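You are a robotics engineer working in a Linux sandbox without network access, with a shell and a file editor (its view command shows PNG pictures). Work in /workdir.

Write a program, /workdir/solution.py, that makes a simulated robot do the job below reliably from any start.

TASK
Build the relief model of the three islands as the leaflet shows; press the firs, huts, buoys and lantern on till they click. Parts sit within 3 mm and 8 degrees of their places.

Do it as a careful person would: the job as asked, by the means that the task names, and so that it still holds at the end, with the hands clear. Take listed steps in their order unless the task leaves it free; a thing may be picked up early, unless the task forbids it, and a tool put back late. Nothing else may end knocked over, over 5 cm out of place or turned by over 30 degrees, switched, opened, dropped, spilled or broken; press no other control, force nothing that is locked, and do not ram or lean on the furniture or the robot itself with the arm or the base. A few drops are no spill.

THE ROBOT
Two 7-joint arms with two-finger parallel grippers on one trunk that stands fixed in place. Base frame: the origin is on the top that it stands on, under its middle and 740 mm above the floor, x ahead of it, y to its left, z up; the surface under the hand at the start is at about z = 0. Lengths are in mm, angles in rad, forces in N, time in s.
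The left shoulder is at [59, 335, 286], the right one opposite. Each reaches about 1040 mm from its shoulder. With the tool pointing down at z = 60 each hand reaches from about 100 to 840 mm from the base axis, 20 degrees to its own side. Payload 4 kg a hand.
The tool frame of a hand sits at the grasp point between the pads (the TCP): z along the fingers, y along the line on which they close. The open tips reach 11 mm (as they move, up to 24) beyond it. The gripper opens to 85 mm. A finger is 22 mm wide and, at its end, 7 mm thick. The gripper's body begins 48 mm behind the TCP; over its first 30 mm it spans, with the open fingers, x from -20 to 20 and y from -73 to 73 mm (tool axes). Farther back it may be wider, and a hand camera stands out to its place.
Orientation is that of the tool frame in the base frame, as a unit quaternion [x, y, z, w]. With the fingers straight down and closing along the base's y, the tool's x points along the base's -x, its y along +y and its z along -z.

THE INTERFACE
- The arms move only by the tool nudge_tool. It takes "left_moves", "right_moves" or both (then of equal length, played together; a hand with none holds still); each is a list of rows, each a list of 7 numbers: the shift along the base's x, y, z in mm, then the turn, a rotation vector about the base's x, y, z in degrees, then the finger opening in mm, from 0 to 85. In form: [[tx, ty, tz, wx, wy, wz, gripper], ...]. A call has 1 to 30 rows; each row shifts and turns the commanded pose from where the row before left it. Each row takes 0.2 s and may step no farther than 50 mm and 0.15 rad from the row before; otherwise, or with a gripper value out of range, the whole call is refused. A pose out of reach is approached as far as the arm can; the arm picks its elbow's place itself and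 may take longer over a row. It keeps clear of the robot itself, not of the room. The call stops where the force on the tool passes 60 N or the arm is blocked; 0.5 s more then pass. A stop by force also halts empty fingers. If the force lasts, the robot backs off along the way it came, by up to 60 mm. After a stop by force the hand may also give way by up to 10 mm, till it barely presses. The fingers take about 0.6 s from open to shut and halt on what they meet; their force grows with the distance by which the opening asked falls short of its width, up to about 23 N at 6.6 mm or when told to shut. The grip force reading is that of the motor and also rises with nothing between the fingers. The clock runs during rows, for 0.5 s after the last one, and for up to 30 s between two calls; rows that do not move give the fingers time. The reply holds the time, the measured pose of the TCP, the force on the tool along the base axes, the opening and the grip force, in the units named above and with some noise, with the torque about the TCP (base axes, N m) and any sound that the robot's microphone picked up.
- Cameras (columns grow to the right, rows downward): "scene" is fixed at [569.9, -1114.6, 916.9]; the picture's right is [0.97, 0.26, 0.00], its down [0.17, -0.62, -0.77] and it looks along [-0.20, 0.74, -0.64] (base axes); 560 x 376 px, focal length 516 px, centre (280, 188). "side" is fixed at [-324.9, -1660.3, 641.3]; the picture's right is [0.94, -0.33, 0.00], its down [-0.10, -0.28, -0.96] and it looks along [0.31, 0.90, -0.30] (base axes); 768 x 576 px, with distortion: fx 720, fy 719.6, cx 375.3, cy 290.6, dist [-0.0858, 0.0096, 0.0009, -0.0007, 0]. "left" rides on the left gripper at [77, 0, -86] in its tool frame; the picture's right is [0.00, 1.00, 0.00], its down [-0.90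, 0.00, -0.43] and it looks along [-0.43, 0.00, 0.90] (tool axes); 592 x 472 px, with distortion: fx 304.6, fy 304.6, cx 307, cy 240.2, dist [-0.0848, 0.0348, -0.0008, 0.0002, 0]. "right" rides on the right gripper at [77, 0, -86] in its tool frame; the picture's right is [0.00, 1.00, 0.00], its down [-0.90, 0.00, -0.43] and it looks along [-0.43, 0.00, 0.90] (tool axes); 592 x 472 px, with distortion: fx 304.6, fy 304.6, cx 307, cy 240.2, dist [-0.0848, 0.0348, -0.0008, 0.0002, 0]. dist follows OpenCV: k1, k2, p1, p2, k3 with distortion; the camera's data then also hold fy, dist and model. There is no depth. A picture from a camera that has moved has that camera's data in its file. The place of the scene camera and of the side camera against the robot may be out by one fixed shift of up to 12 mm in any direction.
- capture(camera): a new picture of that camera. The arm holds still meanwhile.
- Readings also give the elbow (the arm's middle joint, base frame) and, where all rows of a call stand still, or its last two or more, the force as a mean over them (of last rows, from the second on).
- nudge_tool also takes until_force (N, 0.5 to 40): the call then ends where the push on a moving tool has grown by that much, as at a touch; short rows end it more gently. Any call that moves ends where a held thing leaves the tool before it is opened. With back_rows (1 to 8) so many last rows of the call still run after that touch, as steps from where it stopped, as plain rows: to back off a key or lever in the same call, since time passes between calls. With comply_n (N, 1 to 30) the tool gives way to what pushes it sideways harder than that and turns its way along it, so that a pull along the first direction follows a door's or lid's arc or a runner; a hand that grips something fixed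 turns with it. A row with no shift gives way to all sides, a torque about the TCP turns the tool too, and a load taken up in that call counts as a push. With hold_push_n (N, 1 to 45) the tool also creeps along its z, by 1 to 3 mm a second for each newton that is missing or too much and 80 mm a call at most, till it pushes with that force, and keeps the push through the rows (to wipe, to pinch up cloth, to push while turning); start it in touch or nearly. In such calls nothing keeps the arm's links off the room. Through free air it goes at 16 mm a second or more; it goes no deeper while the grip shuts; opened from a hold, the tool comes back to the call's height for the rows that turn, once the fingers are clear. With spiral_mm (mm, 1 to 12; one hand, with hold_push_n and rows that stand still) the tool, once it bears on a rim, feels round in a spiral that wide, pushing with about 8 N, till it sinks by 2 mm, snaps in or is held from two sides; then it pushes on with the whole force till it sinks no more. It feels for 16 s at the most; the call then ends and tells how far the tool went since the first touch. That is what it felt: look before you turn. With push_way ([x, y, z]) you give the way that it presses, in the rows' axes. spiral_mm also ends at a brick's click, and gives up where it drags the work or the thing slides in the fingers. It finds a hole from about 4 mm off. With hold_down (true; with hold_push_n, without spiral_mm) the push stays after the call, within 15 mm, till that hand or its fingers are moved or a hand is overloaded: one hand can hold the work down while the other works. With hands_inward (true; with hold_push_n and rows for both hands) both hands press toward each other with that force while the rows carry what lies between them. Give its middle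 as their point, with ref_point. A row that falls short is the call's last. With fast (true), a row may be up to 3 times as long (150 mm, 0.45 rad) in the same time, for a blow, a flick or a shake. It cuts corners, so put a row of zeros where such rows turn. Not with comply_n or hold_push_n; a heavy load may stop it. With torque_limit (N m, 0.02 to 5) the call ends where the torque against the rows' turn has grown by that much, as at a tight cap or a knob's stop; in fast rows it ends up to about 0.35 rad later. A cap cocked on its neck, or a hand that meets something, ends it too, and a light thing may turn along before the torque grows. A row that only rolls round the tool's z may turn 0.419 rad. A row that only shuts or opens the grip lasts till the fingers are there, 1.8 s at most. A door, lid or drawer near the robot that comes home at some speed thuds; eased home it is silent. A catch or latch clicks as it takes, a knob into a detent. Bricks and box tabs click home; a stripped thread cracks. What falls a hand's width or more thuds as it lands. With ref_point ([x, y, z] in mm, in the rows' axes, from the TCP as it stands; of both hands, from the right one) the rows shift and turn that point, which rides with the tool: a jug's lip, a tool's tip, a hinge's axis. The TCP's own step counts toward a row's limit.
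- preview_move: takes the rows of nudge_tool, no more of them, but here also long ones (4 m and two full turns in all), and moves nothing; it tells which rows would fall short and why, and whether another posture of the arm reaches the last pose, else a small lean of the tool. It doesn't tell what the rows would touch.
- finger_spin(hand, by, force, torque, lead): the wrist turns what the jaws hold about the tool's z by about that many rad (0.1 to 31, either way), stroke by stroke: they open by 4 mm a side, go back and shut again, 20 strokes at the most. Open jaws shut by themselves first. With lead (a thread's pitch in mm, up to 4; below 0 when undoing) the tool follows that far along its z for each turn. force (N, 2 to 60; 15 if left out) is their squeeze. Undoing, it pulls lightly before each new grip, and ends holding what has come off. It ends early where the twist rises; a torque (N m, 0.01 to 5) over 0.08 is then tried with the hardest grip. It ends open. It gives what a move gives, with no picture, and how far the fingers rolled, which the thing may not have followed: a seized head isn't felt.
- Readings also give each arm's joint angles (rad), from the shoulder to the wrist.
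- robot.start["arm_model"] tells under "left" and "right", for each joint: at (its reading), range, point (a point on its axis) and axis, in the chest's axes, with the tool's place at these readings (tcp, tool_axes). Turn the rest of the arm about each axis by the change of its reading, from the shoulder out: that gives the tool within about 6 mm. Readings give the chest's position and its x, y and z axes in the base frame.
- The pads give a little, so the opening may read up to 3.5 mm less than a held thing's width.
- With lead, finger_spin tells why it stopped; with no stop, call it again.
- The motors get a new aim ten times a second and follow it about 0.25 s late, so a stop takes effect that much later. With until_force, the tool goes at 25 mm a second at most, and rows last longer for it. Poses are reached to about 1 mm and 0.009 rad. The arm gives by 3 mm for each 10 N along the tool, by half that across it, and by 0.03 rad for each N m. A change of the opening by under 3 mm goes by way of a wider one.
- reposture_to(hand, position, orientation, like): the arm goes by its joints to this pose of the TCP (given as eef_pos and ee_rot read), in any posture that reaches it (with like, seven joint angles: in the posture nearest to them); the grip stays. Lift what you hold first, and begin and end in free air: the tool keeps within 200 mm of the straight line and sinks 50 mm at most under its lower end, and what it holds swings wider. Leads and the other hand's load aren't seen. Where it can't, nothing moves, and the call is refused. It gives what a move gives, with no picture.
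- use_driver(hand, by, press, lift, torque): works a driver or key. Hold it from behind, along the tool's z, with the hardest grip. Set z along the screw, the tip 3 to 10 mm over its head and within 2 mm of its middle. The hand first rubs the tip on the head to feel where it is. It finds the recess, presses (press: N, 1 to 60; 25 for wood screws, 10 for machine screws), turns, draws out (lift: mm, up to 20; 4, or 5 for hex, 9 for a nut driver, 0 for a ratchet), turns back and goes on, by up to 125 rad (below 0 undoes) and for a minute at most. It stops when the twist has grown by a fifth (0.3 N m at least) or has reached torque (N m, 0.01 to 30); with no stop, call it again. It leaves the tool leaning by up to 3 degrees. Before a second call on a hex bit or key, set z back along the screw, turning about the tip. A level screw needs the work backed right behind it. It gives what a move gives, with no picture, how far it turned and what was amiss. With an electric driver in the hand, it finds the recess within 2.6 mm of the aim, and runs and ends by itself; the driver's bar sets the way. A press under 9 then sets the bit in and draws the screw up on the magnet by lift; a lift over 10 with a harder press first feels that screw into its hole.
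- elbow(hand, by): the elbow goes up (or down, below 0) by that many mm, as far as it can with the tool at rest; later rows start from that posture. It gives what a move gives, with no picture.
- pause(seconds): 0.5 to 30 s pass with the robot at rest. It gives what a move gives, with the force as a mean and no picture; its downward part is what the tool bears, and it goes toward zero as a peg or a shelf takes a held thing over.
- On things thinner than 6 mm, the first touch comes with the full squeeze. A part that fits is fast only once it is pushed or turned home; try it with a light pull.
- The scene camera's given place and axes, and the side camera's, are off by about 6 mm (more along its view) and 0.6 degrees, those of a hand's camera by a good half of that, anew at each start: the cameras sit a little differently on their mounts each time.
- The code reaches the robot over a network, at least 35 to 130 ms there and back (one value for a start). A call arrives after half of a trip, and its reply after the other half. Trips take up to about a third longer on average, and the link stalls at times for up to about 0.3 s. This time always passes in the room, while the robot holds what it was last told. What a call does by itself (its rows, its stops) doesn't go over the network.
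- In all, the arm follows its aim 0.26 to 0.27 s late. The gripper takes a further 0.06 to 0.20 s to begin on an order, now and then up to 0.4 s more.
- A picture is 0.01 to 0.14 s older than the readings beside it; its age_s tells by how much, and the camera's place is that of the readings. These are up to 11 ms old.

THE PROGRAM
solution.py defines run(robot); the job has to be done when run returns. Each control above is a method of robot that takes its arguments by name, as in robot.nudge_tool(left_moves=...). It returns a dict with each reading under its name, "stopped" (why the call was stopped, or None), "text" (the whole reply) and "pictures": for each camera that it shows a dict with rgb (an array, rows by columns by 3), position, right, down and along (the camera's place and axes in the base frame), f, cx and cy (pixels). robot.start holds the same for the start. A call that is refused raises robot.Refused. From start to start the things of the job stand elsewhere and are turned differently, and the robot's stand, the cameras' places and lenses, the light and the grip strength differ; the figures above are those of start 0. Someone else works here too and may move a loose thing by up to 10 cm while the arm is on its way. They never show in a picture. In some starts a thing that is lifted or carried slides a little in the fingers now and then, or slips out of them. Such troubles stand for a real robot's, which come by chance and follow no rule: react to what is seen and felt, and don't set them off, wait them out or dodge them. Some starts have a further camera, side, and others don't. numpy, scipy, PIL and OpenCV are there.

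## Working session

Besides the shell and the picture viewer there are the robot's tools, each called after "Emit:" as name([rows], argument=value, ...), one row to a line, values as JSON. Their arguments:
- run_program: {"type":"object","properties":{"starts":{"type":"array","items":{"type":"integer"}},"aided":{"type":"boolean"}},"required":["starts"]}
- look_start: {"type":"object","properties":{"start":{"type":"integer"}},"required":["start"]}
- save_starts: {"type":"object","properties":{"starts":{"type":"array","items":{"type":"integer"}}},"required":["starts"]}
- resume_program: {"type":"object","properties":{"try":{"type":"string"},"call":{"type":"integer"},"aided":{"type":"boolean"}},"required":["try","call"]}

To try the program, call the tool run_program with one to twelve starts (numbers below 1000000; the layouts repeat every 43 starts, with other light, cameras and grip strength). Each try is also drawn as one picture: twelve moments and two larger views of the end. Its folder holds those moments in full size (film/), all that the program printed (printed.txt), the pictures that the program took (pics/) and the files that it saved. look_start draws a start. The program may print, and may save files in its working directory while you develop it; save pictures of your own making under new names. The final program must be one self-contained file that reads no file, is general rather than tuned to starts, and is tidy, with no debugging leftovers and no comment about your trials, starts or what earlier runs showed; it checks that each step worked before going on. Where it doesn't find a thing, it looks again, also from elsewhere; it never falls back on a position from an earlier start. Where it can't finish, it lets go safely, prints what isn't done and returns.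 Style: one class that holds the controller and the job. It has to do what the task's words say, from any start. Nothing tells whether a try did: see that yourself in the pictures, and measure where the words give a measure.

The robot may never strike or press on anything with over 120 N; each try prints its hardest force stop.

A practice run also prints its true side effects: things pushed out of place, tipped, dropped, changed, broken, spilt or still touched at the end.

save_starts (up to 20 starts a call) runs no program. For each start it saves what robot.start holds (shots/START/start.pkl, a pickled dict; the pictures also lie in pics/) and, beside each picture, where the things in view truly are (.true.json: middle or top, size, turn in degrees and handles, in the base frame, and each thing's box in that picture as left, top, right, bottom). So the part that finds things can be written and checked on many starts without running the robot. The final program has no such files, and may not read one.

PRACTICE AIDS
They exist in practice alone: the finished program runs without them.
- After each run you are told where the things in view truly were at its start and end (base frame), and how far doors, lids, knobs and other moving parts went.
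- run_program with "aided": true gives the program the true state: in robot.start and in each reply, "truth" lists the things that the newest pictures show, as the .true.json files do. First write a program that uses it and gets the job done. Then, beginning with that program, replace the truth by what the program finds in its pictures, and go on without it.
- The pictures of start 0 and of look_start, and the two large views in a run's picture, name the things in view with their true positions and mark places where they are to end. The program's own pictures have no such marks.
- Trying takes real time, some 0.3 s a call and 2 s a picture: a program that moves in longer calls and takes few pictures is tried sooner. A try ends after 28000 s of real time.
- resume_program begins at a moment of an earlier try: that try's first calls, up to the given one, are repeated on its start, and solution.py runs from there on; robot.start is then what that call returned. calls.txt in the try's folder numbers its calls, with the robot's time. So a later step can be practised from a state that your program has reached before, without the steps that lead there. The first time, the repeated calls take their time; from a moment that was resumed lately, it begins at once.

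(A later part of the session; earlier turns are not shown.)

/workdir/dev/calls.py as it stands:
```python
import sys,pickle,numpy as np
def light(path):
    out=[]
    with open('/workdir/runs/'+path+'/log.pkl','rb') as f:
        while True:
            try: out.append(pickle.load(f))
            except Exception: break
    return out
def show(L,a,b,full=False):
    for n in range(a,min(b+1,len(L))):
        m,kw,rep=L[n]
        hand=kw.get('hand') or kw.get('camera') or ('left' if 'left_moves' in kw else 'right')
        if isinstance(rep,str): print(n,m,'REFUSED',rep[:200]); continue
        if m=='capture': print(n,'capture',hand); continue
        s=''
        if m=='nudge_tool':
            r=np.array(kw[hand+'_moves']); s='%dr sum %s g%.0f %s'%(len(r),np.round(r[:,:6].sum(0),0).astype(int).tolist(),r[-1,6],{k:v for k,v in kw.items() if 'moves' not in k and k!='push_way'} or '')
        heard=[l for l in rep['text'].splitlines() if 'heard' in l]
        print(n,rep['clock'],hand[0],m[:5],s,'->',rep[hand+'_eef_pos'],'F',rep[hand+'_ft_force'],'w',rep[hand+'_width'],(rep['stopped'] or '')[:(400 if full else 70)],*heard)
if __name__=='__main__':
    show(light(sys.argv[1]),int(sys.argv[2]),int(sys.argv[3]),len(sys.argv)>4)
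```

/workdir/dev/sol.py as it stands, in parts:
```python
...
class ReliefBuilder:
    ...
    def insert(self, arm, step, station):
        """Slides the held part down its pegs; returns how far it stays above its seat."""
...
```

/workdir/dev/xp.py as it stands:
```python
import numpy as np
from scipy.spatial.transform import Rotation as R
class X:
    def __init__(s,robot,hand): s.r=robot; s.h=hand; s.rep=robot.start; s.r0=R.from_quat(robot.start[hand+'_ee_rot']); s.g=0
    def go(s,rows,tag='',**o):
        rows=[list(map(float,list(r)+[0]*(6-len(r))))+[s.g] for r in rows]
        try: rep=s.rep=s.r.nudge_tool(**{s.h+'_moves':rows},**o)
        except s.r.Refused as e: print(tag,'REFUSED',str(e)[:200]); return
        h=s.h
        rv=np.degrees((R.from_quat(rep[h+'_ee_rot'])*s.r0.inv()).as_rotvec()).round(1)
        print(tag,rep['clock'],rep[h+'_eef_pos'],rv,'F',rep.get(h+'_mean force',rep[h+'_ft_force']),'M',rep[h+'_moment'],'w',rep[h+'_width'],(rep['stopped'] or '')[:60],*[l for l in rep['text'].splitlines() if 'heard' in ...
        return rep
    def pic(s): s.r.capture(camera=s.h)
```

Emit:
resume_program(try="014_start2", call=78)

```text
start 2: the program ran to its end; ended at 276 s after 20 calls; force stops 0; side effects: relief beacon0 is still touched; picture: runs/015_start2/film.png
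truly, at the start (base frame, mm): blue sea board middle [345.0, -204.0, 52.0], turned -90.0 degrees; long sand layer middle [282.0, -657.0, 6.0], turned -35.0 degrees; long meadow layer middle [491.0, -217.0, 6.0], turned -92.0 degrees; long forest layer middle [531.0, 80.0, 6.0], turned -9.0 degrees; long hilltop layer middle [135.0, 135.0, 6.0], turned -100.0 degrees; round sand layer middle [346.0, 51.0, 6.0], turned 179.0 degrees; round meadow layer middle [261.0, -524.0, 6.0], turned 15.0 degrees; round rock layer middle [464.0, -496.0, 6.0], turned 143.0 degrees; oval sand layer middle [487.0, -47.0, 6.0], turned -87.0 degrees; oval meadow layer middle [232.0, -409.0, 6.0], turned -173.0 degrees; lighthouse tower middle [391.0, -392.0, 22.0], turned 151.0 degrees; orange model boat middle [158.0, -282.0, 10.0], turned 153.0 degrees; purple model boat middle [211.0, -41.0, 10.0], turned 84.0 degrees; model fir middle [382.0, -524.0, 19.0], turned 129.0 degrees; model fir middle [249.0, 90.0, 19.0], turned 106.0 degrees; model fir middle [408.0, -624.0, 19.0], turned -93.0 degrees
truly, at the end (base frame, mm): blue sea board middle [345.0, -204.0, 52.0], turned -90.0 degrees; long sand layer middle [392.0, -166.0, 24.0], turned -80.0 degrees; long meadow layer middle [491.0, -217.0, 6.0], turned -92.0 degrees; long forest layer middle [531.0, 80.0, 6.0], turned -9.0 degrees; long hilltop layer middle [135.0, 135.0, 6.0], turned -100.0 degrees; round sand layer middle [333.0, -291.0, 115.0], turned -27.0 degrees; round meadow layer middle [261.0, -524.0, 6.0], turned 15.0 degrees; round rock layer middle [464.0, -496.0, 6.0], turned 143.0 degrees; oval sand layer middle [295.0, -136.0, 24.0], turned -98.0 degrees; oval meadow layer middle [232.0, -409.0, 6.0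], turned -173.0 degrees; lighthouse tower middle [391.0, -392.0, 22.0], turned 151.0 degrees; orange model boat middle [158.0, -282.0, 10.0], turned 153.0 degrees; purple model boat middle [211.0, -41.0, 10.0], turned 84.0 degrees; model fir middle [382.0, -524.0, 19.0], turned 129.0 degrees; model fir middle [249.0, 90.0, 19.0], turned 106.0 degrees; model fir middle [408.0, -624.0, 19.0], turned -93.0 degrees
rest 248.8 [324.6, -287.4, 131.4] [0. 0. 0.] F [-0.03, 0.03, -0.22] M [0.01, -0.01, 0.0] w 55.6 
dn 250.6 [324.5, -287.4, 130.1] [0. 0. 0.] F [-0.05, 0.14, -0.1] M [-0.03, 0.0, 0.02] w 55.6 
dn 252.3 [324.7, -287.5, 128.0] [0. 0. 0.] F [-0.1, 0.28, -0.18] M [-0.01, -0.01, 0.0] w 55.6 
dn 253.9 [324.8, -287.5, 126.5] [0. 0. 0.] F [0.13, -0.01, -0.06] M [0.0, 0.01, 0.01] w 55.6 
dn 255.6 [324.8, -287.6, 124.4] [0. 0. 0.] F [0.16, -0.2, -0.51] M [0.01, -0.03, 0.01] w 55.6 
dn 257.2 [324.8, -287.2, 122.7] [ 0.   0.1 -0.1] F [-0.88, -0.28, -0.17] M [0.02, -0.01, 0.01] w 55.6 
dn 259.0 [324.6, -287.5, 122.1] [0.1 0.1 0. ] F [-2.36, 1.53, 0.69] M [-0.01, 0.03, 0.0] w 55.6 
dn 260.6 [324.9, -287.5, 121.3] [0.2 0.2 0. ] F [-2.67, 1.63, 1.14] M [0.01, 0.04, 0.01] w 55.6 
dn 262.3 [324.7, -287.7, 119.5] [ 0.1  0.2 -0.1] F [-2.97, 1.16, 1.35] M [0.05, 0.04, -0.04] w 55.6 
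dn 263.9 [324.8, -287.0, 117.5] [ 0.   0.1 -0.1] F [-2.08, -1.14, 0.34] M [-0.01, 0.05, -0.02] w 55.6 
dn 265.5 [324.6, -287.3, 115.9] [-0.1  0.  -0.1] F [-1.0, -0.56, 1.35] M [0.0, 0.0, -0.06] w 55.6 
dn 267.3 [324.7, -287.7, 114.5] [0.1 0.1 0. ] F [-2.1, 1.5, 2.38] M [0.05, 0.04, 0.0] w 55.6 
dn 268.9 [324.6, -287.7, 113.8] [0. 0. 0.] F [-1.5, 0.99, 3.24] M [0.0, 0.04, 0.0] w 55.6 
dn 270.6 [324.7, -287.7, 113.1] [0. 0. 0.] F [-1.65, 1.91, 4.39] M [0.02, 0.02, 0.02] w 55.6 
dn 272.2 [324.8, -287.6, 112.0] [-0.1 -0.1 -0. ] F [-1.88, 2.48, 5.53] M [0.03, 0.05, -0.01] w 55.6 
up 276.0 [324.8, -286.9, 132.7] [0. 0. 0.] F [0.16, 0.15, -0.18] M [-0.03, -0.01, -0.01] w 55.6
```

```bash
cd /workdir && ls runs/015_start2/pics | tail -12; python3 - <<'E'
import cv2,glob,numpy as np
fs=sorted(glob.glob('/workdir/runs/015_start2/pics/*left.png'))[-4:]
ims=[cv2.resize(cv2.imread(f)[170:472,150:470],None,fx=2,fy=2,interpolation=cv2.INTER_CUBIC) for f in fs]
cv2.imwrite('/workdir/view/a.png',np.vstack([np.hstack(ims[:2]),np.hstack(ims[2:])]))
E
```

```text
104_left.json
104_left.png
111_left.json
111_left.png
117_left.json
117_left.png
123_left.json
123_left.png
```

View /workdir/view/a.png

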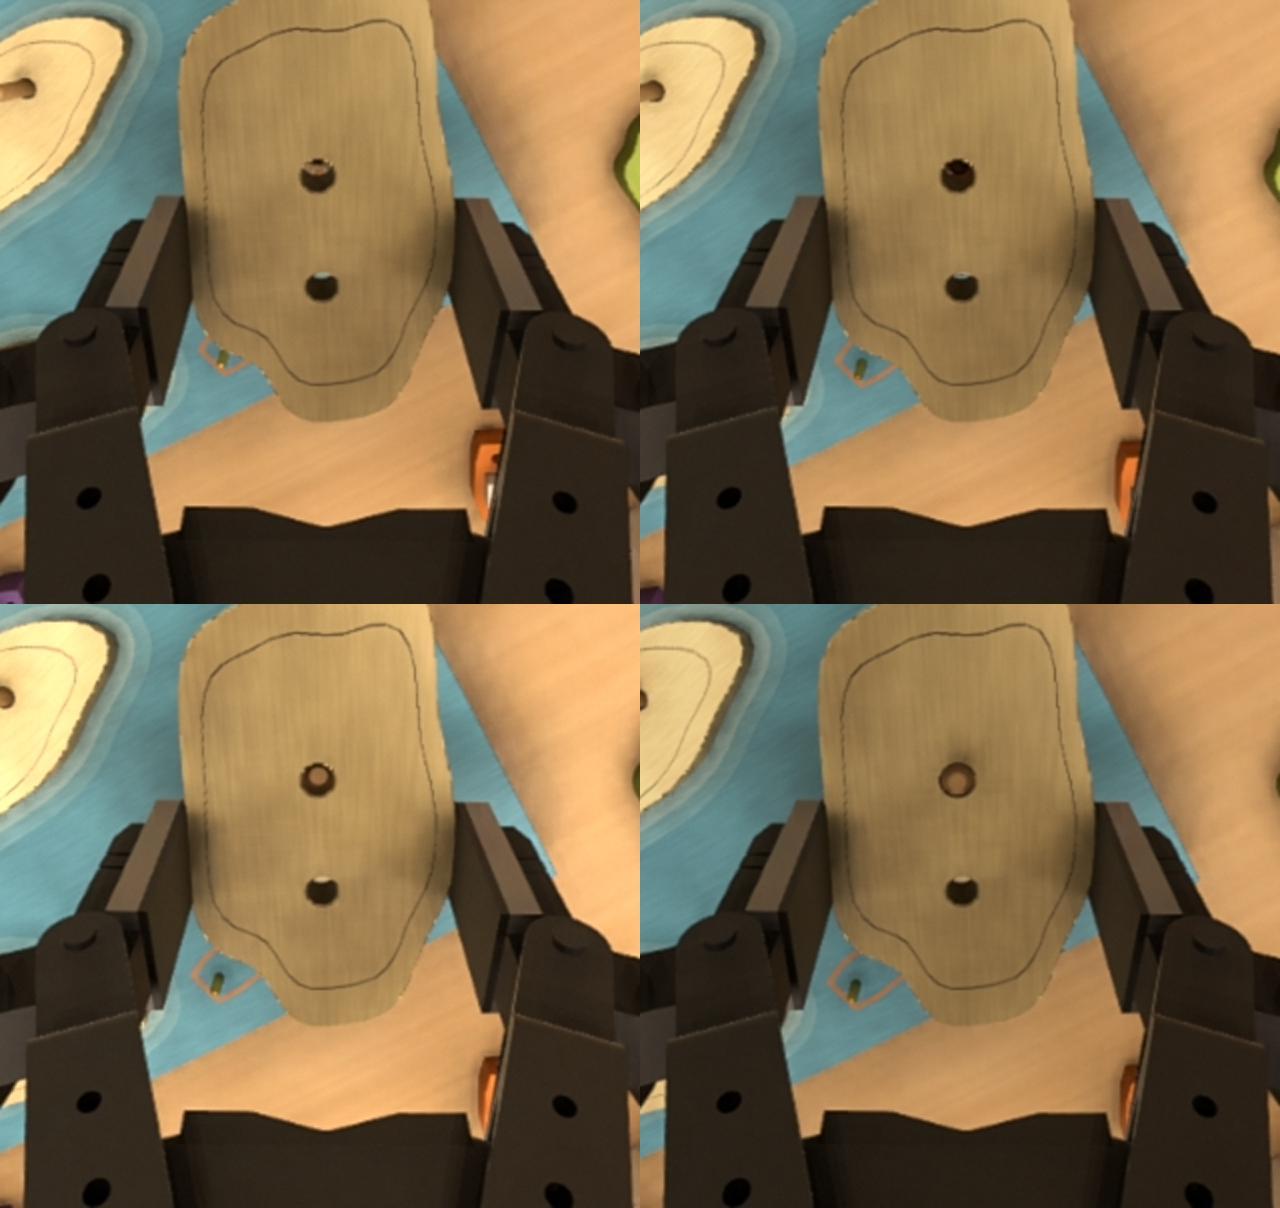

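```bash
cd /workdir && cat > solution.py <<'E'
import sys; sys.path.insert(0,'/workdir/dev')
from xp import X
def run(robot):
    x=X(robot,'left'); Z=[0,0,0]
    for i in range(6):
        x.go([[0,0,-2]]*7,'comply',comply_n=1,until_force=8)
        x.go([Z]*3,'rest')
    x.pic()
E
```

```text
(no output)
```

Emit:
resume_program(try="014_start2", call=78)

```text
start 2: the program ran to its end; ended at 265 s after 13 calls; force stops 0; side effects: relief beacon0 is still touched; picture: runs/016_start2/film.png
truly, at the start (base frame, mm): blue sea board middle [345.0, -204.0, 52.0], turned -90.0 degrees; long sand layer middle [282.0, -657.0, 6.0], turned -35.0 degrees; long meadow layer middle [491.0, -217.0, 6.0], turned -92.0 degrees; long forest layer middle [531.0, 80.0, 6.0], turned -9.0 degrees; long hilltop layer middle [135.0, 135.0, 6.0], turned -100.0 degrees; round sand layer middle [346.0, 51.0, 6.0], turned 179.0 degrees; round meadow layer middle [261.0, -524.0, 6.0], turned 15.0 degrees; round rock layer middle [464.0, -496.0, 6.0], turned 143.0 degrees; oval sand layer middle [487.0, -47.0, 6.0], turned -87.0 degrees; oval meadow layer middle [232.0, -409.0, 6.0], turned -173.0 degrees; lighthouse tower middle [391.0, -392.0, 22.0], turned 151.0 degrees; orange model boat middle [158.0, -282.0, 10.0], turned 153.0 degrees; purple model boat middle [211.0, -41.0, 10.0], turned 84.0 degrees; model fir middle [382.0, -524.0, 19.0], turned 129.0 degrees; model fir middle [249.0, 90.0, 19.0], turned 106.0 degrees; model fir middle [408.0, -624.0, 19.0], turned -93.0 degrees
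truly, at the end (base frame, mm): blue sea board middle [345.0, -204.0, 52.0], turned -90.0 degrees; long sand layer middle [392.0, -166.0, 24.0], turned -80.0 degrees; long meadow layer middle [491.0, -217.0, 6.0], turned -92.0 degrees; long forest layer middle [531.0, 80.0, 6.0], turned -9.0 degrees; long hilltop layer middle [135.0, 135.0, 6.0], turned -100.0 degrees; round sand layer middle [333.0, -292.0, 94.0], turned -27.0 degrees; round meadow layer middle [261.0, -524.0, 6.0], turned 15.0 degrees; round rock layer middle [464.0, -496.0, 6.0], turned 143.0 degrees; oval sand layer middle [295.0, -136.0, 24.0], turned -98.0 degrees; oval meadow layer middle [232.0, -409.0, 6.0], turned -173.0 degrees; lighthouse tower middle [391.0, -392.0, 22.0], turned 151.0 degrees; orange model boat middle [158.0, -282.0, 10.0], turned 153.0 degrees; purple model boat middle [211.0, -41.0, 10.0], turned 84.0 degrees; model fir middle [382.0, -524.0, 19.0], turned 129.0 degrees; model fir middle [249.0, 90.0, 19.0], turned 106.0 degrees; model fir middle [408.0, -624.0, 19.0], turned -93.0 degrees
comply 249.4 [324.5, -287.3, 117.9] [0. 0. 0.] F [-0.1, 0.1, -0.2] M [0.01, -0.01, 0.0] w 55.6 
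rest 250.7 [324.5, -287.3, 117.9] [0. 0. 0.] F [-0.18, 0.16, -0.27] M [-0.02, -0.04, 0.03] w 55.6 
comply 252.5 [324.8, -287.7, 113.4] [-0.  -0.1  0.1] F [-0.5, -0.5, 1.0] M [0.02, 0.04, 0.06] w 55.6 stopped in row 6 (left hand): the force on the tool changed 
rest 253.7 [324.7, -287.7, 113.6] [-0.  -0.1  0.1] F [0.1, -0.27, -0.28] M [0.01, 0.05, 0.0] w 55.6 
comply 255.1 [324.7, -287.7, 113.3] [-0.3 -0.2  0.2] F [0.3, 0.9, 0.6] M [0.0, 0.08, 0.03] w 55.6 stopped in row 4 (left hand): the force on the tool changed 
rest 256.3 [324.7, -287.7, 113.4] [-0.3 -0.2  0.2] F [0.09, 0.23, 0.12] M [0.0, 0.06, -0.02] w 55.6 
comply 257.7 [324.7, -287.7, 113.0] [-0.5 -0.3  0.2] F [0.0, 0.2, 1.1] M [-0.01, 0.1, 0.02] w 55.6 stopped in row 4 (left hand): the force on the tool changed 
rest 259.0 [324.7, -287.7, 113.0] [-0.5 -0.3  0.2] F [0.36, -0.1, 0.6] M [0.02, 0.1, 0.0] w 55.6 
comply 260.4 [324.5, -287.7, 112.9] [-0.5 -0.4  0.3] F [0.2, -0.4, 0.5] M [0.02, 0.09, -0.03] w 55.6 stopped in row 5 (left hand): the force on the tool changed 
rest 261.7 [324.5, -287.6, 112.8] [-0.5 -0.4  0.3] F [0.46, -0.1, 0.29] M [0.06, 0.11, 0.0] w 55.6 
comply 263.1 [324.8, -287.3, 112.3] [-0.7 -0.5  0.4] F [-1.1, 0.2, 0.7] M [0.01, 0.07, 0.02] w 55.6 stopped in row 5 (left hand): the force on the tool changed 
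rest 264.4 [324.8, -287.3, 112.2] [-0.7 -0.5  0.4] F [0.59, -0.13, 0.45] M [0.05, 0.09, 0.0] w 55.6
```

```bash
cd /workdir && cat > solution.py <<'E'
import sys; sys.path.insert(0,'/workdir/dev')
from xp import X
import numpy as np
def run(robot):
    x=X(robot,'left'); Z=[0,0,0]; ref=[17.4,-8.9,-18.6]
    ay=np.array([.454,.891,0]); ax=np.array([.891,-.454,0])
    x.go([[0,0,-2]]*5+[[-.4,.25,-1]]+[Z]*3,'in')
    x.go([[0,0,0,*(1.5*ay)]]+[Z]*4,'tilt',ref_point=ref)
    for i in range(4): x.go([[0,0,-1.5]]*3+[Z]*3,'dn')
    for name,a in (('y',ay),('x',ax)):
        for d in (1,1,1,-3,-1,-1,-1,-1,4):
            x.go([[0,0,0,*(d*a)]]+[Z]*5,name+str(d),ref_point=ref)
E
```

```text
(no output)
```

Emit:
resume_program(try="014_start2", call=78)

```text
start 2: the program ran to its end; ended at 292 s after 24 calls; force stops 0; side effects: relief beacon0 is still touched; picture: runs/017_start2/film.png
truly, at the start (base frame, mm): blue sea board middle [345.0, -204.0, 52.0], turned -90.0 degrees; long sand layer middle [282.0, -657.0, 6.0], turned -35.0 degrees; long meadow layer middle [491.0, -217.0, 6.0], turned -92.0 degrees; long forest layer middle [531.0, 80.0, 6.0], turned -9.0 degrees; long hilltop layer middle [135.0, 135.0, 6.0], turned -100.0 degrees; round sand layer middle [346.0, 51.0, 6.0], turned 179.0 degrees; round meadow layer middle [261.0, -524.0, 6.0], turned 15.0 degrees; round rock layer middle [464.0, -496.0, 6.0], turned 143.0 degrees; oval sand layer middle [487.0, -47.0, 6.0], turned -87.0 degrees; oval meadow layer middle [232.0, -409.0, 6.0], turned -173.0 degrees; lighthouse tower middle [391.0, -392.0, 22.0], turned 151.0 degrees; orange model boat middle [158.0, -282.0, 10.0], turned 153.0 degrees; purple model boat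 middle [211.0, -41.0, 10.0], turned 84.0 degrees; model fir middle [382.0, -524.0, 19.0], turned 129.0 degrees; model fir middle [249.0, 90.0, 19.0], turned 106.0 degrees; model fir middle [408.0, -624.0, 19.0], turned -93.0 degrees
truly, at the end (base frame, mm): blue sea board middle [345.0, -204.0, 52.0], turned -90.0 degrees; long sand layer middle [392.0, -166.0, 24.0], turned -80.0 degrees; long meadow layer middle [491.0, -217.0, 6.0], turned -92.0 degrees; long forest layer middle [531.0, 80.0, 6.0], turned -9.0 degrees; long hilltop layer middle [135.0, 135.0, 6.0], turned -100.0 degrees; round sand layer middle [333.0, -292.0, 85.0], turned -27.0 degrees; round meadow layer middle [261.0, -524.0, 6.0], turned 15.0 degrees; round rock layer middle [464.0, -496.0, 6.0], turned 143.0 degrees; oval sand layer middle [295.0, -136.0, 24.0], turned -98.0 degrees; oval meadow layer middle [232.0, -409.0, 6.0], turned -173.0 degrees; lighthouse tower middle [391.0, -392.0, 22.0], turned 151.0 degrees; orange model boat middle [158.0, -282.0, 10.0], turned 153.0 degrees; purple model boat middle [211.0, -41.0, 10.0], turned 84.0 degrees; model fir middle [382.0, -524.0, 19.0], turned 129.0 degrees; model fir middle [249.0, 90.0, 19.0], turned 106.0 degrees; model fir middle [408.0, -624.0, 19.0], turned -93.0 degrees
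in 249.8 [324.3, -287.8, 120.5] [0. 0. 0.] F [-0.09, 0.18, -0.12] M [-0.02, 0.03, 0.01] w 55.6 
tilt 251.5 [324.4, -287.8, 120.8] [0.4 1.5 0. ] F [0.16, 0.26, 0.03] M [-0.03, -0.01, 0.02] w 55.6 
dn 253.3 [324.8, -287.5, 116.3] [0.4 1.3 0. ] F [1.77, -1.44, 0.08] M [0.0, -0.04, -0.02] w 55.6 
dn 255.2 [324.9, -287.8, 113.6] [ 0.2  1.3 -0. ] F [2.57, -1.07, 2.45] M [0.0, -0.05, -0.03] w 55.6 
dn 257.0 [325.1, -288.0, 109.0] [0.4 1.5 0. ] F [0.77, 0.41, 2.62] M [-0.02, -0.04, -0.01] w 55.6 
dn 258.9 [325.1, -288.0, 104.2] [0.4 1.5 0. ] F [1.43, 0.06, 2.54] M [0.02, -0.03, 0.02] w 55.6 
y1 260.7 [325.4, -288.1, 103.7] [0.8 2.4 0. ] F [0.97, -0.64, -0.35] M [-0.01, -0.01, 0.03] w 55.6 
y1 262.5 [325.5, -288.5, 104.2] [ 1.4  3.1 -0.1] F [0.57, 0.25, 0.18] M [-0.01, -0.01, 0.01] w 55.6 
y1 264.4 [325.6, -288.3, 103.8] [1.8 4.3 0.1] F [0.19, 0.09, -0.19] M [-0.02, -0.03, -0.04] w 55.6 
y-3 266.2 [325.3, -287.7, 102.8] [ 0.6  1.4 -0.1] F [-0.56, -0.04, -0.84] M [0.03, 0.06, 0.0] w 55.6 
y-1 268.0 [325.1, -287.6, 102.8] [ 0.   0.8 -0.1] F [-0.05, -0.42, -1.83] M [0.03, 0.08, -0.03] w 55.6 
y-1 269.9 [324.8, -287.5, 102.8] [-0.4 -0.2 -0.2] F [-0.25, -0.14, -0.81] M [0.03, 0.05, 0.0] w 55.6 
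y-1 271.7 [324.5, -287.2, 102.6] [-0.6 -1.  -0. ] F [-0.37, -0.35, -0.35] M [0.0, 0.09, 0.03] w 55.6 
y-1 273.5 [324.2, -287.1, 102.5] [-1.3 -2.1 -0.1] F [-0.22, 0.02, 0.33] M [0.04, 0.11, -0.02] w 55.6 
y4 275.4 [325.2, -287.4, 102.9] [ 0.5  1.2 -0.2] F [0.76, -0.25, -0.08] M [-0.03, -0.01, 0.0] w 55.6 
x1 277.2 [325.1, -287.9, 103.1] [ 1.4  1.1 -0.1] F [0.28, -0.15, -0.42] M [-0.04, 0.02, -0.03] w 55.6 
x1 279.1 [324.9, -287.9, 103.3] [ 2.4  0.7 -0.2] F [-0.47, -0.18, -0.26] M [-0.01, -0.02, -0.01] w 55.6 
x1 280.9 [324.6, -288.2, 103.1] [ 3.1 -0.  -0.1] F [-0.55, -0.61, -0.46] M [-0.04, -0.02, -0.05] w 55.6 
x-3 282.7 [325.3, -287.4, 103.0] [ 0.5  1.3 -0.1] F [-0.14, 0.22, -0.15] M [0.01, -0.02, 0.01] w 55.6 
x-1 284.6 [325.5, -287.3, 102.9] [-0.3  2.  -0.2] F [-0.02, 0.1, -0.09] M [0.01, -0.03, -0.02] w 55.6 
x-1 286.4 [325.8, -286.9, 102.9] [-1.4  2.4 -0.3] F [-0.4, -1.36, -0.17] M [0.0, 0.03, -0.02] w 55.6 
x-1 288.2 [325.6, -286.6, 103.1] [-1.9  2.7 -0.4] F [0.38, -2.46, -1.04] M [-0.06, 0.02, -0.03] w 55.6 
x-1 290.1 [325.8, -286.5, 102.9] [-3.1  3.3 -0.1] F [-0.41, -0.86, -0.07] M [0.01, 0.03, 0.02] w 55.6 
x4 291.9 [325.0, -287.9, 103.0] [ 0.7  1.5 -0.1] F [0.14, -0.04, -0.3] M [-0.02, 0.01, -0.02] w 55.6
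```

```bash
cd /workdir && cat dev/vt.py dev/mkstate.py; tail -12 runs/014_start2/trace.txt | cut -c1-150; python3 dev/calls.py 014_start2 373 397 | cut -c1-150
```

```text
import sys,time; sys.path.insert(0,'/workdir/dev')
from cam import grid,save,pickle
from sol import *
np.set_printoptions(precision=2,suppress=True,linewidth=170)
NOM=frame((76.64,0,-86.2),turn=Rotation.from_matrix(np.array([[0,1,0],[-.9032,0,-.4293],[-.4293,0,.9032]]).T).as_matrix())
MOUNT=NOM@frame((2.568,-.6,-2.387),turn=spin(np.array([.677,6.02,.333])*1e-3))
def mv(p):
    g=table_gain(p['rgb']); return make_view(p,np.ones(3) if g is None else g)
def shot(s):
    v=mv(s['pic']); h=s['hand']
    v.tool=frame(s['read'][h+'_eef_pos'],turn=(v.pose@inverse(NOM))[:3,:3]); v.pose=v.tool@MOUNT; v.width=s['read'][h+'_width']; return v
def overlay(v,shape,pose,size=None,zoom=4,hidden=None,text='',out=None):
    c=project(v,apply(pose,shape.middle)); uv=project(v,apply(pose,shape.vertices))
    size=size or int(np.abs(uv-c).max()+8); zoom=(out or 300)/(2*size)
    A=np.array([[zoom,0,-(c[0]-size)*zoom],[0,zoom,-(c[1]-size)*zoom]])
    im=cv2.warpAffine(np.clip(v.image,0,255).astype(np.uint8),A,(out or 300,)*2,flags=cv2.INTER_CUBIC)
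    e=visible_edges(v,shape,pose,True)
    if len(e.points)>0:
        trace_edges(e,2)
        for p,f,w in zip(e.pixels,e.found,e.weights):
            cv2.circle(im,tuple(((A@np.r_[p,1])*16).astype(int)),14,(0,255,255) if w>.5 and np.linalg.norm(p-f)<.9 else (255,0,255),-1,cv2.LINE_AA,4)
    cv2.putText(im,text,(3,14),0,.45,(255,255,255),1); return im

import json
def start(n):
    st=pickle.load(open('/workdir/shots/%d/start.pkl'%n,'rb')); T={}
    for c in st['pictures']:
        d=json.load(open('/workdir/shots/%d/pics/000_%s.true.json'%(n,c)))
        for t in (d if isinstance(d,list) else d['things']): T[t['name'],tuple(t['centre'])]=t
    return st,list(T.values())
def kindof(n):
    n=n.replace(' layer','').replace('model ','').replace('lighthouse ','')
    for k in ('hut','lantern'):
        if k in n: return k
    return n
def sview(st,h):
    v=mv(st['pictures'][h])
    if h in('left','right'): hide_fingers(v,v.pose@inverse(CAMERA_IN_TOOL),85)
    return v
from rec import load,Replay,End
def topmap(b,T=()):
    im=np.where(b.bare[...,None],(200,170,120),(60,60,60)).astype(np.uint8); im=cv2.resize(im,None,fx=3,fy=3,interpolation=cv2.INTER_NEAREST)
    px=lambda p:((np.asarray(p)[...,:2]-TABLE[0,0,:2])/CELL*3+1).round().astype(np.int32)
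    u=unknown_things(b.bare); u=u[u[:,2]>35]
    for p,z in zip(px(u),u[:,2]): cv2.circle(im,tuple(map(int,p)),1,(int(min(z,255)),0,200),-1)
    cv2.polylines(im,[px(apply(b.board,ring(rectangle(*BOARD_SIZE),0)))],True,(0,0,255),2)
    for p in b.parts: cv2.polylines(im,[px(apply(p.pose,ring(b.shapes[p.kind].outline,0)))],True,(255,0,0),1)
    for p in px(TRUNK): cv2.circle(im,tuple(map(int,p)),1,(0,255,0),-1)
    y=px(b.board[:3,3])[1]; im=im[max(y-400,0):y+400]
    return np.ascontiguousarray(im.transpose(1,0,2)[::-1,::-1])
from vt import *
import sol
def state(run,upto=24):
    L=load('/workdir/runs/'+run)[:upto+1]; r=Replay(L); b=sol.ReliefBuilder(r); b.debug=lambda *a:None
    b.do_step=lambda s:(_ for _ in ()).throw(End('stop'))
    try: b.build()
    except End as e: print(e,r.n)
    return b
def dump(b,name):
    d={k:v for k,v in vars(b).items() if k not in('robot','setbacks','debug','do_step')}; d['reading']={k:v for k,v in b.reading.items() if k!='pictures'}
    pickle.dump(d,open(name,'wb'))
def undump(name):
    b=sol.ReliefBuilder.__new__(sol.ReliefBuilder); vars(b).update(pickle.load(open(name,'rb'))); b.debug=lambda *a:None
    b.shapes={k:make_part(k) for k in b.shapes}; b.grasps={k:make_grasps(s) for k,s in b.shapes.items()}
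    for p in b.parts: p.shape=b.shapes[p.kind]
    return b
if __name__=='__main__':
    b=state(sys.argv[1],40); print(len(b.parts)); dump(b,sys.argv[2])
    confirm 0.75 1.00 [ 0.5 -0.   0. ]
    confirm 0.56 1.00 [0.4 0.1 0. ]
Setback: the orange boat is not where it was seen. 1529.9 486
    confirm 0.77 1.00 [ 0.2 -0.   0. ]
    confirm 0.56 1.00 [ 0.6 -0.2  0. ]
Setback: the orange boat is not where it was seen. 1564.2 496
    confirm 0.75 1.00 [ 0.6 -0.2  0. ]
    confirm 0.57 1.00 [ 0.2 -0.2  0. ]
Setback: the orange boat is not where it was seen. 1599.2 506
    confirm 0.55 1.00 [ 0.8 -0.5  0. ]
Setback: the orange boat is not where it was seen. 1621.9 513
Not done: ['orange boat']
373 capture left
374 1101.4 l nudge 9r sum [0, 0, 10, 0, 0, 0] g34 {'until_force': 10} -> [424.4, -265.5, 126.8] F [0.7, 0.1, 0.2] w 34.6 
375 1110.7 l repos  -> [271.2, 49.8, 338.9] F [0.2, -1.1, 0.0] w 34.6 
376 1113.6 l repos  -> [410.8, 296.8, 338.7] F [0.3, -0.3, -0.6] w 34.6 
377 1116.5 l repos  -> [320.9, 566.7, 339.2] F [-0.4, 0.6, 0.0] w 34.6 
378 1119.4 l repos  -> [61.2, 681.3, 338.5] F [-0.3, 0.3, 0.5] w 34.6 
379 1120.2 l repos  -> [61.7, 681.3, 338.7] F [0.0, -0.1, 0.2] w 34.6 
380 1121.8 r nudge 2r sum [0, 0, 0, 0, 0, 0] g34  -> [61.9, -682.0, 339.1] F [-0.4, -0.8, 0.3] w 33.5 
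381 1124.3 r repos  -> [250.7, -512.7, 176.5] F [1.0, 0.0, 0.1] w 33.5 
382 1126.7 r repos  -> [176.8, -291.9, 102.2] F [0.0, -0.6, 0.4] w 33.5 
383 capture right
384 1150.1 r nudge 2r sum [0, 0, 0, 0, 0, 0] g61  -> [177.2, -292.2, 102.2] F [-0.1, 0.2, 0.4] w 61.9 
385 1154.0 r repos  -> [160.0, -279.1, 100.2] F [1.0, 0.5, 0.2] w 61.9 
386 capture right
387 1156.8 r nudge 9r sum [0, 0, 10, 0, 0, 0] g61 {'until_force': 10} -> [160.9, -278.5, 110.2] F [-0.2, 0.7, 1.7] w 61.9 
388 1158.3 r nudge 2r sum [0, 0, 0, 0, 0, 0] g85  -> [161.0, -278.5, 110.1] F [-0.2, -0.7, -0.8] w 85.2 
389 1160.8 r repos  -> [205.1, -267.8, 223.1] F [0.2, 0.4, 1.0] w 85.2 
390 capture right
391 1168.5 r nudge 2r sum [0, 0, 0, 0, 0, 0] g34  -> [205.0, -267.7, 222.9] F [0.2, 0.4, 0.0] w 33.3 
392 1171.5 r repos  -> [177.2, -291.6, 101.6] F [-0.1, -0.1, 0.3] w 33.3 
393 capture right
394 1190.8 r nudge 2r sum [0, 0, 0, 0, 0, 0] g61  -> [177.2, -291.6, 101.7] F [0.8, -0.4, -0.1] w 61.7 
395 1194.7 r repos  -> [160.1, -279.2, 100.6] F [0.3, -0.5, -0.3] w 61.7 
396 capture right
397 1197.5 r nudge 9r sum [0, 0, 10, 0, 0, 0] g61 {'until_force': 10} -> [159.9, -278.9, 110.0] F [-0.1, 0.1, -0.8] w 61.7 
```

```bash
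cd /workdir && cat > dev/pics.py <<'E'
import sys,cv2,numpy as np
from calls import light
def get(L,n):
    rep=L[n][2]; p=next(iter(rep['pictures'].values())); return cv2.imdecode(p['rgb'],1)
if __name__=='__main__':
    L=light(sys.argv[1]); ims=[]
    for a in sys.argv[2:]:
        lo,_,hi=a.partition('-')
        for n in range(int(lo),int(hi or lo)+1):
            if L[n][0]=='capture':
                im=get(L,n)[...,::-1].copy(); cv2.putText(im,str(n),(5,25),0,.8,(255,255,255),2); ims.append(im)
    cols=2 if len(ims)<=4 else 3 if len(ims)<=9 else 4
    while len(ims)%cols: ims.append(ims[0]*0)
    g=np.vstack([np.hstack(ims[i:i+cols]) for i in range(0,len(ims),cols)])
    if g.shape[1]>1500: g=cv2.resize(g,None,fx=1500/g.shape[1],fy=1500/g.shape[1],interpolation=cv2.INTER_AREA)
    cv2.imwrite('/workdir/view/a.png',g)
E
cd dev && python3 pics.py 014_start2 383 386
```

```text
(no output)
```

View /workdir/view/a.png

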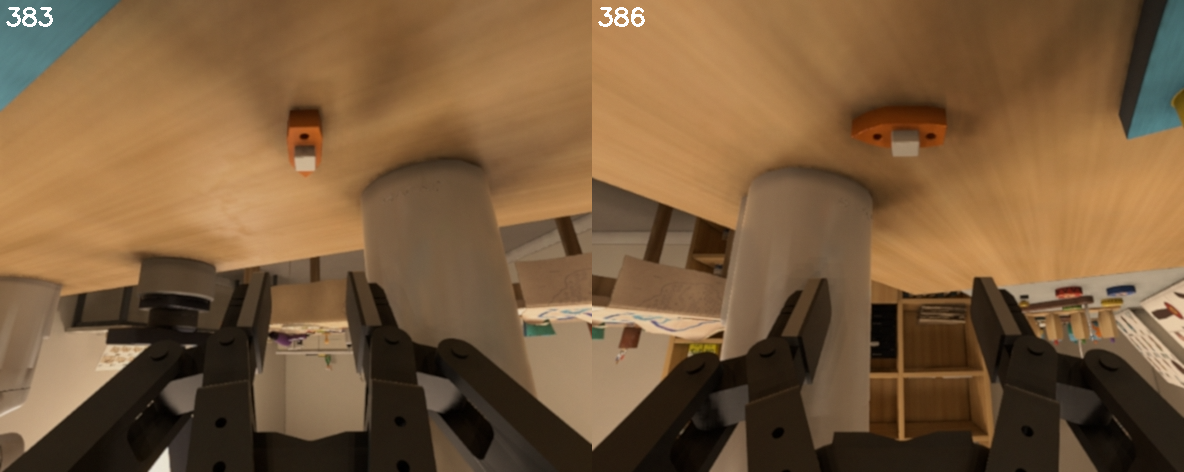

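```bash
cd /workdir/dev && python3 calls.py 014_start3 336 362 | cut -c1-150; python3 calls.py 014_start3 446 460 | cut -c1-120; python3 pics.py 014_start3 343-349 446-460
```

```text
336 1065.6 r repos  -> [560.2, -506.5, 100.9] F [0.5, -0.6, 0.0] w 36.5 
337 capture right
338 1068.2 r repos  -> [560.4, -508.5, 67.3] F [-0.9, -0.4, 0.1] w 36.5 
339 1071.8 r nudge 15r sum [0, 0, -41, 0, 0, 0] g36 {'until_force': 4} -> [560.5, -508.0, 26.1] F [0.8, 0.0, -0.5] w 36.5 
340 1073.5 r nudge 2r sum [0, 0, 0, 0, 0, 0] g0  -> [560.7, -507.8, 26.6] F [0.1, -0.1, 1.2] w 20.9 
341 1075.9 r nudge 9r sum [0, 0, 12, 0, 0, 0] g0 {'until_force': 10} -> [559.7, -508.8, 38.5] F [0.4, -0.6, 0.4] w 20.9 
342 1099.8 r nudge 30r sum [-92, 157, 4, 0, 0, -107] g0  -> [532.2, -450.7, 64.3] F [0.6, 0.0, 0.6] w 0.1 stopped in row 14 (right hand): the held thi
343 1101.3 r nudge 2r sum [0, 0, 0, 0, 0, 0] g9  -> [531.6, -451.2, 63.9] F [-0.9, 0.1, 0.4] w 10.0 
344 1105.1 r nudge 16r sum [0, 0, 45, 0, 0, 0] g9 {'until_force': 10} -> [532.7, -451.5, 109.0] F [-0.3, 0.0, 0.1] w 10.0 
345 1106.9 r nudge 2r sum [0, 0, 0, 0, 0, 0] g85  -> [532.7, -451.5, 108.6] F [0.0, 0.5, 0.1] w 84.8 
346 1108.7 r repos  -> [532.1, -464.9, 228.4] F [0.0, 0.5, 0.9] w 84.8 
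347 capture right
348 1111.9 r repos  -> [517.2, -440.3, 176.0] F [-0.7, 0.5, -1.1] w 84.8 
349 1115.2 r repos  -> [493.0, -421.9, 105.0] F [0.5, 0.3, 0.2] w 84.8 
350 capture right
351 1118.6 r repos  -> [496.3, -424.8, 130.2] F [0.0, -0.3, -0.9] w 84.8 
352 1131.2 r repos  -> [518.1, -440.5, 168.3] F [0.1, 0.3, 0.0] w 84.8 
353 1132.4 r repos  -> [536.2, -444.4, 119.2] F [-0.1, -0.7, 0.7] w 84.8 
354 capture right
355 1137.1 r repos  -> [514.8, -439.3, 142.1] F [-0.5, -0.5, -0.5] w 84.8 
356 1140.8 r repos  -> [499.3, -433.3, 109.5] F [0.3, 0.1, -0.1] w 84.8 
357 capture right
358 1158.8 r repos  -> [532.3, -464.5, 227.0] F [0.0, 0.1, -0.3] w 84.8 
359 capture right
360 1172.6 r repos  -> [544.5, -443.5, 228.0] F [-0.2, 0.0, 0.4] w 84.8 
361 capture right
362 1175.9 r repos  -> [327.1, -665.3, 291.2] F [-0.5, 0.3, 0.9] w 84.8 
446 1427.0 l repos  -> [61.1, 682.1, 339.7] F [0.4, 0.1, 0.4] w 84.7 
447 1430.2 r repos  -> [320.1, -657.8, 288.8] F [0.4, -0.8, 0.5] w 84.8 
448 1433.1 r repos  -> [525.7, -438.6, 227.1] F [-0.3, 0.9, -1.0] w 84.8 
449 capture right
450 1438.5 r repos  -> [496.8, -436.6, 108.7] F [1.3, 0.4, -0.8] w 84.8 
451 capture right
452 1445.6 r repos  -> [497.1, -423.3, 106.9] F [-0.3, 0.0, -0.5] w 84.8 
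453 capture right
454 1453.7 r repos  -> [497.1, -429.4, 188.1] F [0.6, 0.4, -1.3] w 84.8 
455 1460.4 r repos  -> [535.2, -440.9, 119.6] F [0.2, -0.9, 0.0] w 84.8 
456 capture right
457 1490.0 r nudge 2r sum [0, 0, 0, 0, 0, 0] g37  -> [535.3, -440.8, 119.7] F [0.0, -0.7, 0.0] w 37.3 
458 1495.6 r repos  -> [519.0, -438.2, 157.8] F [-0.2, 0.8, -0.7] w 37.3 
459 1500.6 r repos  -> [530.2, -443.2, 108.4] F [-0.6, 0.4, -0.1] w 37.3 
460 capture right
```

View /workdir/view/a.png

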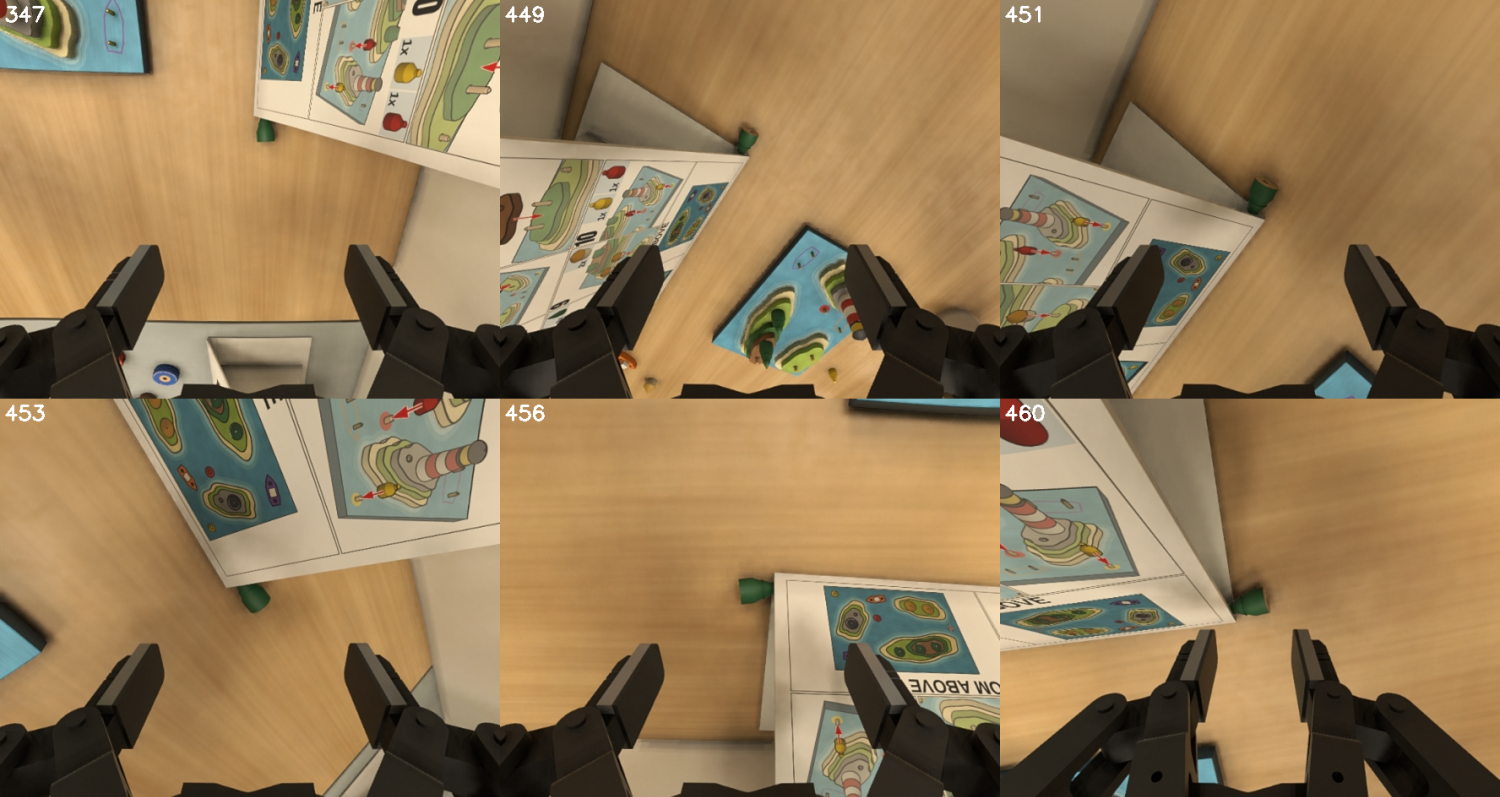

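```bash
cd /workdir/dev && python3 calls.py 014_start6 364 380 | cut -c1-150;  python3 calls.py 014_start3 558 580 | cut -c1-190; grep -A8 "STEP hut" ../runs/014_start3/trace.txt | head -12;  python3 pics.py 014_start6 370-382; cp ../view/a.png ../view/b.png;  python3 pics.py 014_start3 558-582
```

```text
364 capture right
365 1148.6 r repos  -> [386.6, -480.5, 69.4] F [0.4, 0.2, -0.5] w 37.1 
366 1152.2 r nudge 15r sum [0, 0, -41, 0, 0, 0] g37 {'until_force': 4} -> [388.0, -480.6, 28.9] F [-0.8, 0.5, -0.8] w 37.1 
367 1153.7 r nudge 2r sum [0, 0, 0, 0, 0, 0] g0  -> [387.9, -480.6, 28.8] F [-0.9, 0.0, 1.1] w 20.2 
368 1156.1 r nudge 9r sum [0, 0, 12, 0, 0, 0] g0 {'until_force': 10} -> [386.0, -481.4, 40.8] F [0.6, 0.4, 0.9] w 20.2 
369 1163.7 r nudge 28r sum [-13, 443, 81, 0, -1, 83] g0  -> [442.1, -369.9, 43.3] F [-0.9, -0.6, -0.1] w 0.0 stopped in row 10 (right hand): the held 
370 1164.9 r nudge 2r sum [0, 0, 0, 0, 0, 0] g9  -> [441.8, -370.2, 43.3] F [-0.3, -0.6, -1.1] w 10.1 
371 1169.9 r nudge 22r sum [0, 0, 68, 0, 0, 0] g9 {'until_force': 10} -> [441.7, -369.7, 110.0] F [-0.4, -0.1, 0.4] w 10.1 
372 1171.9 r nudge 2r sum [0, 0, 0, 0, 0, 0] g85  -> [441.7, -369.6, 109.8] F [0.3, 0.0, -0.5] w 85.3 
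373 1174.1 r repos  -> [435.4, -382.2, 227.5] F [0.3, 0.2, 0.3] w 85.3 
374 capture right
375 1176.6 r repos  -> [385.1, -473.0, 118.7] F [-0.8, 0.1, -0.6] w 85.3 
376 capture right
377 1189.8 r repos  -> [374.2, -479.8, 119.0] F [0.1, 0.1, 0.9] w 85.3 
378 capture right
379 1197.0 r repos  -> [385.2, -486.5, 119.3] F [0.7, 0.7, 0.6] w 85.3 
380 capture right
558 1764.2 l nudge 12r sum [0, 0, -31, 0, 0, 0] g42 {'until_force': 4} -> [476.8, 106.0, 25.0] F [0.7, -0.1, -0.3] w 42.5 
559 1765.7 l nudge 2r sum [0, 0, 0, 0, 0, 0] g0  -> [477.4, 106.8, 26.2] F [-0.4, -0.9, 1.1] w 26.1 
560 1768.1 l nudge 9r sum [0, 0, 12, 0, 0, 0] g0 {'until_force': 10} -> [477.5, 107.3, 37.7] F [-0.2, -0.6, 0.1] w 26.1 
561 1778.7 l nudge 30r sum [-122, -134, 4, 0, 0, -86] g0  -> [354.9, -28.6, 42.5] F [0.4, 0.2, 0.1] w 26.1 
562 1784.9 l nudge 28r sum [-79, -159, 55, 0, 0, -79] g0  -> [276.4, -189.1, 97.6] F [-0.4, 0.9, 0.0] w 26.1 
563 capture left
564 1788.6 l repos  -> [276.8, -186.2, 79.0] F [0.3, -1.1, 2.0] w 25.5 
565 1790.2 l nudge 9r sum [0, 0, -16, 0, 0, 0] g0 {'until_force': 8} -> [277.3, -186.4, 78.6] F [-0.7, -0.6, 1.7] w 25.5 stopped in row 4 (left hand): the force on the tool changed by as muc
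566 1796.7 l nudge 4r sum [0, 0, 0, 0, 0, 0] g0 {'hold_push_n': 10, 'spiral_mm': 4} -> [284.3, -191.0, 68.8] F [-0.1, 0.3, 0.3] w 25.2 stopped in row 4 (left hand): it sank and bears again, 
567 1798.9 l nudge 9r sum [0, 0, -7, 0, 0, 0] g0 {'until_force': 8} -> [284.4, -191.3, 68.8] F [0.4, 0.0, 0.6] w 25.2 stopped in row 8 (left hand): the force on the tool changed by as much
568 1816.1 l nudge 4r sum [0, 0, 0, 0, 0, 0] g0 {'hold_push_n': 10, 'spiral_mm': 4} -> [289.5, -192.5, 64.1] F [5.1, -3.9, 8.5] w 25.2 
569 1818.6 l nudge 9r sum [0, 0, -4, 0, 0, 0] g0 {'until_force': 8} -> [290.2, -191.9, 64.3] F [0.9, 0.7, 0.8] w 25.2 stopped in row 9 (left hand): the force on the tool changed by as much
570 1820.0 l nudge 4r sum [0, 0, 0, 0, 0, 0] g0 {'hold_push_n': 12} -> [290.5, -192.7, 63.6] F [-0.8, 4.6, 12.1] w 25.2 
571 1822.5 l nudge 2r sum [0, 0, 0, 0, 0, 0] g42  -> [290.5, -193.3, 63.9] F [-0.5, -0.1, 0.1] w 42.7 
572 1825.2 l nudge 10r sum [0, 0, 72, 0, 0, 0] g42  -> [290.7, -192.5, 128.8] F [0.2, 0.8, -0.2] w 42.7 
573 capture left
574 1827.0 l nudge 2r sum [0, 0, 0, 0, 0, 0] g85  -> [290.8, -192.7, 129.3] F [-0.3, -0.8, 0.7] w 85.2 
575 1828.7 l repos  -> [278.3, -185.4, 227.7] F [-0.5, -0.9, -0.3] w 85.2 
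576 capture left
577 1832.0 l repos  -> [411.6, 115.5, 158.7] F [-0.4, 0.0, 0.2] w 85.2 
578 1834.7 l repos  -> [285.6, 344.7, 113.9] F [0.3, 0.1, -0.2] w 85.2 
579 capture left
580 1841.8 l repos  -> [279.5, 356.9, 115.4] F [0.9, 0.8, 1.0] w 85.2 
    STEP hut 1750.50 552
    confirm 0.81 1.00 [ 0.1 -1.   0. ]
    plan left True 0.77 [ 0.  0. 26.] 0.00 0.00 [477.6 106.6  13.4] 0.95
    pick [-0.2  0.2  0.2] -0.30
    grip 0.85 [-0.3  0.3  0. ] 0.86 [-0.3  0.3  0.1] 0.79 0.00
    board 0.78 0.30 [-1.2 -0. ] -0.55
    low 12.40 [0.6 0.2] [-0.7 -0.6  1.7] 
    spiral [ 7.6 -4.4  2.6] ft hand): it sank and bears again, or is held from
    low 2.60 [ 7.7 -4.7] [0.4 0.  0.6] 
--
    STEP hut 2160.00 688
    board 0.91 0.29 [0.  0.2] -0.00
```

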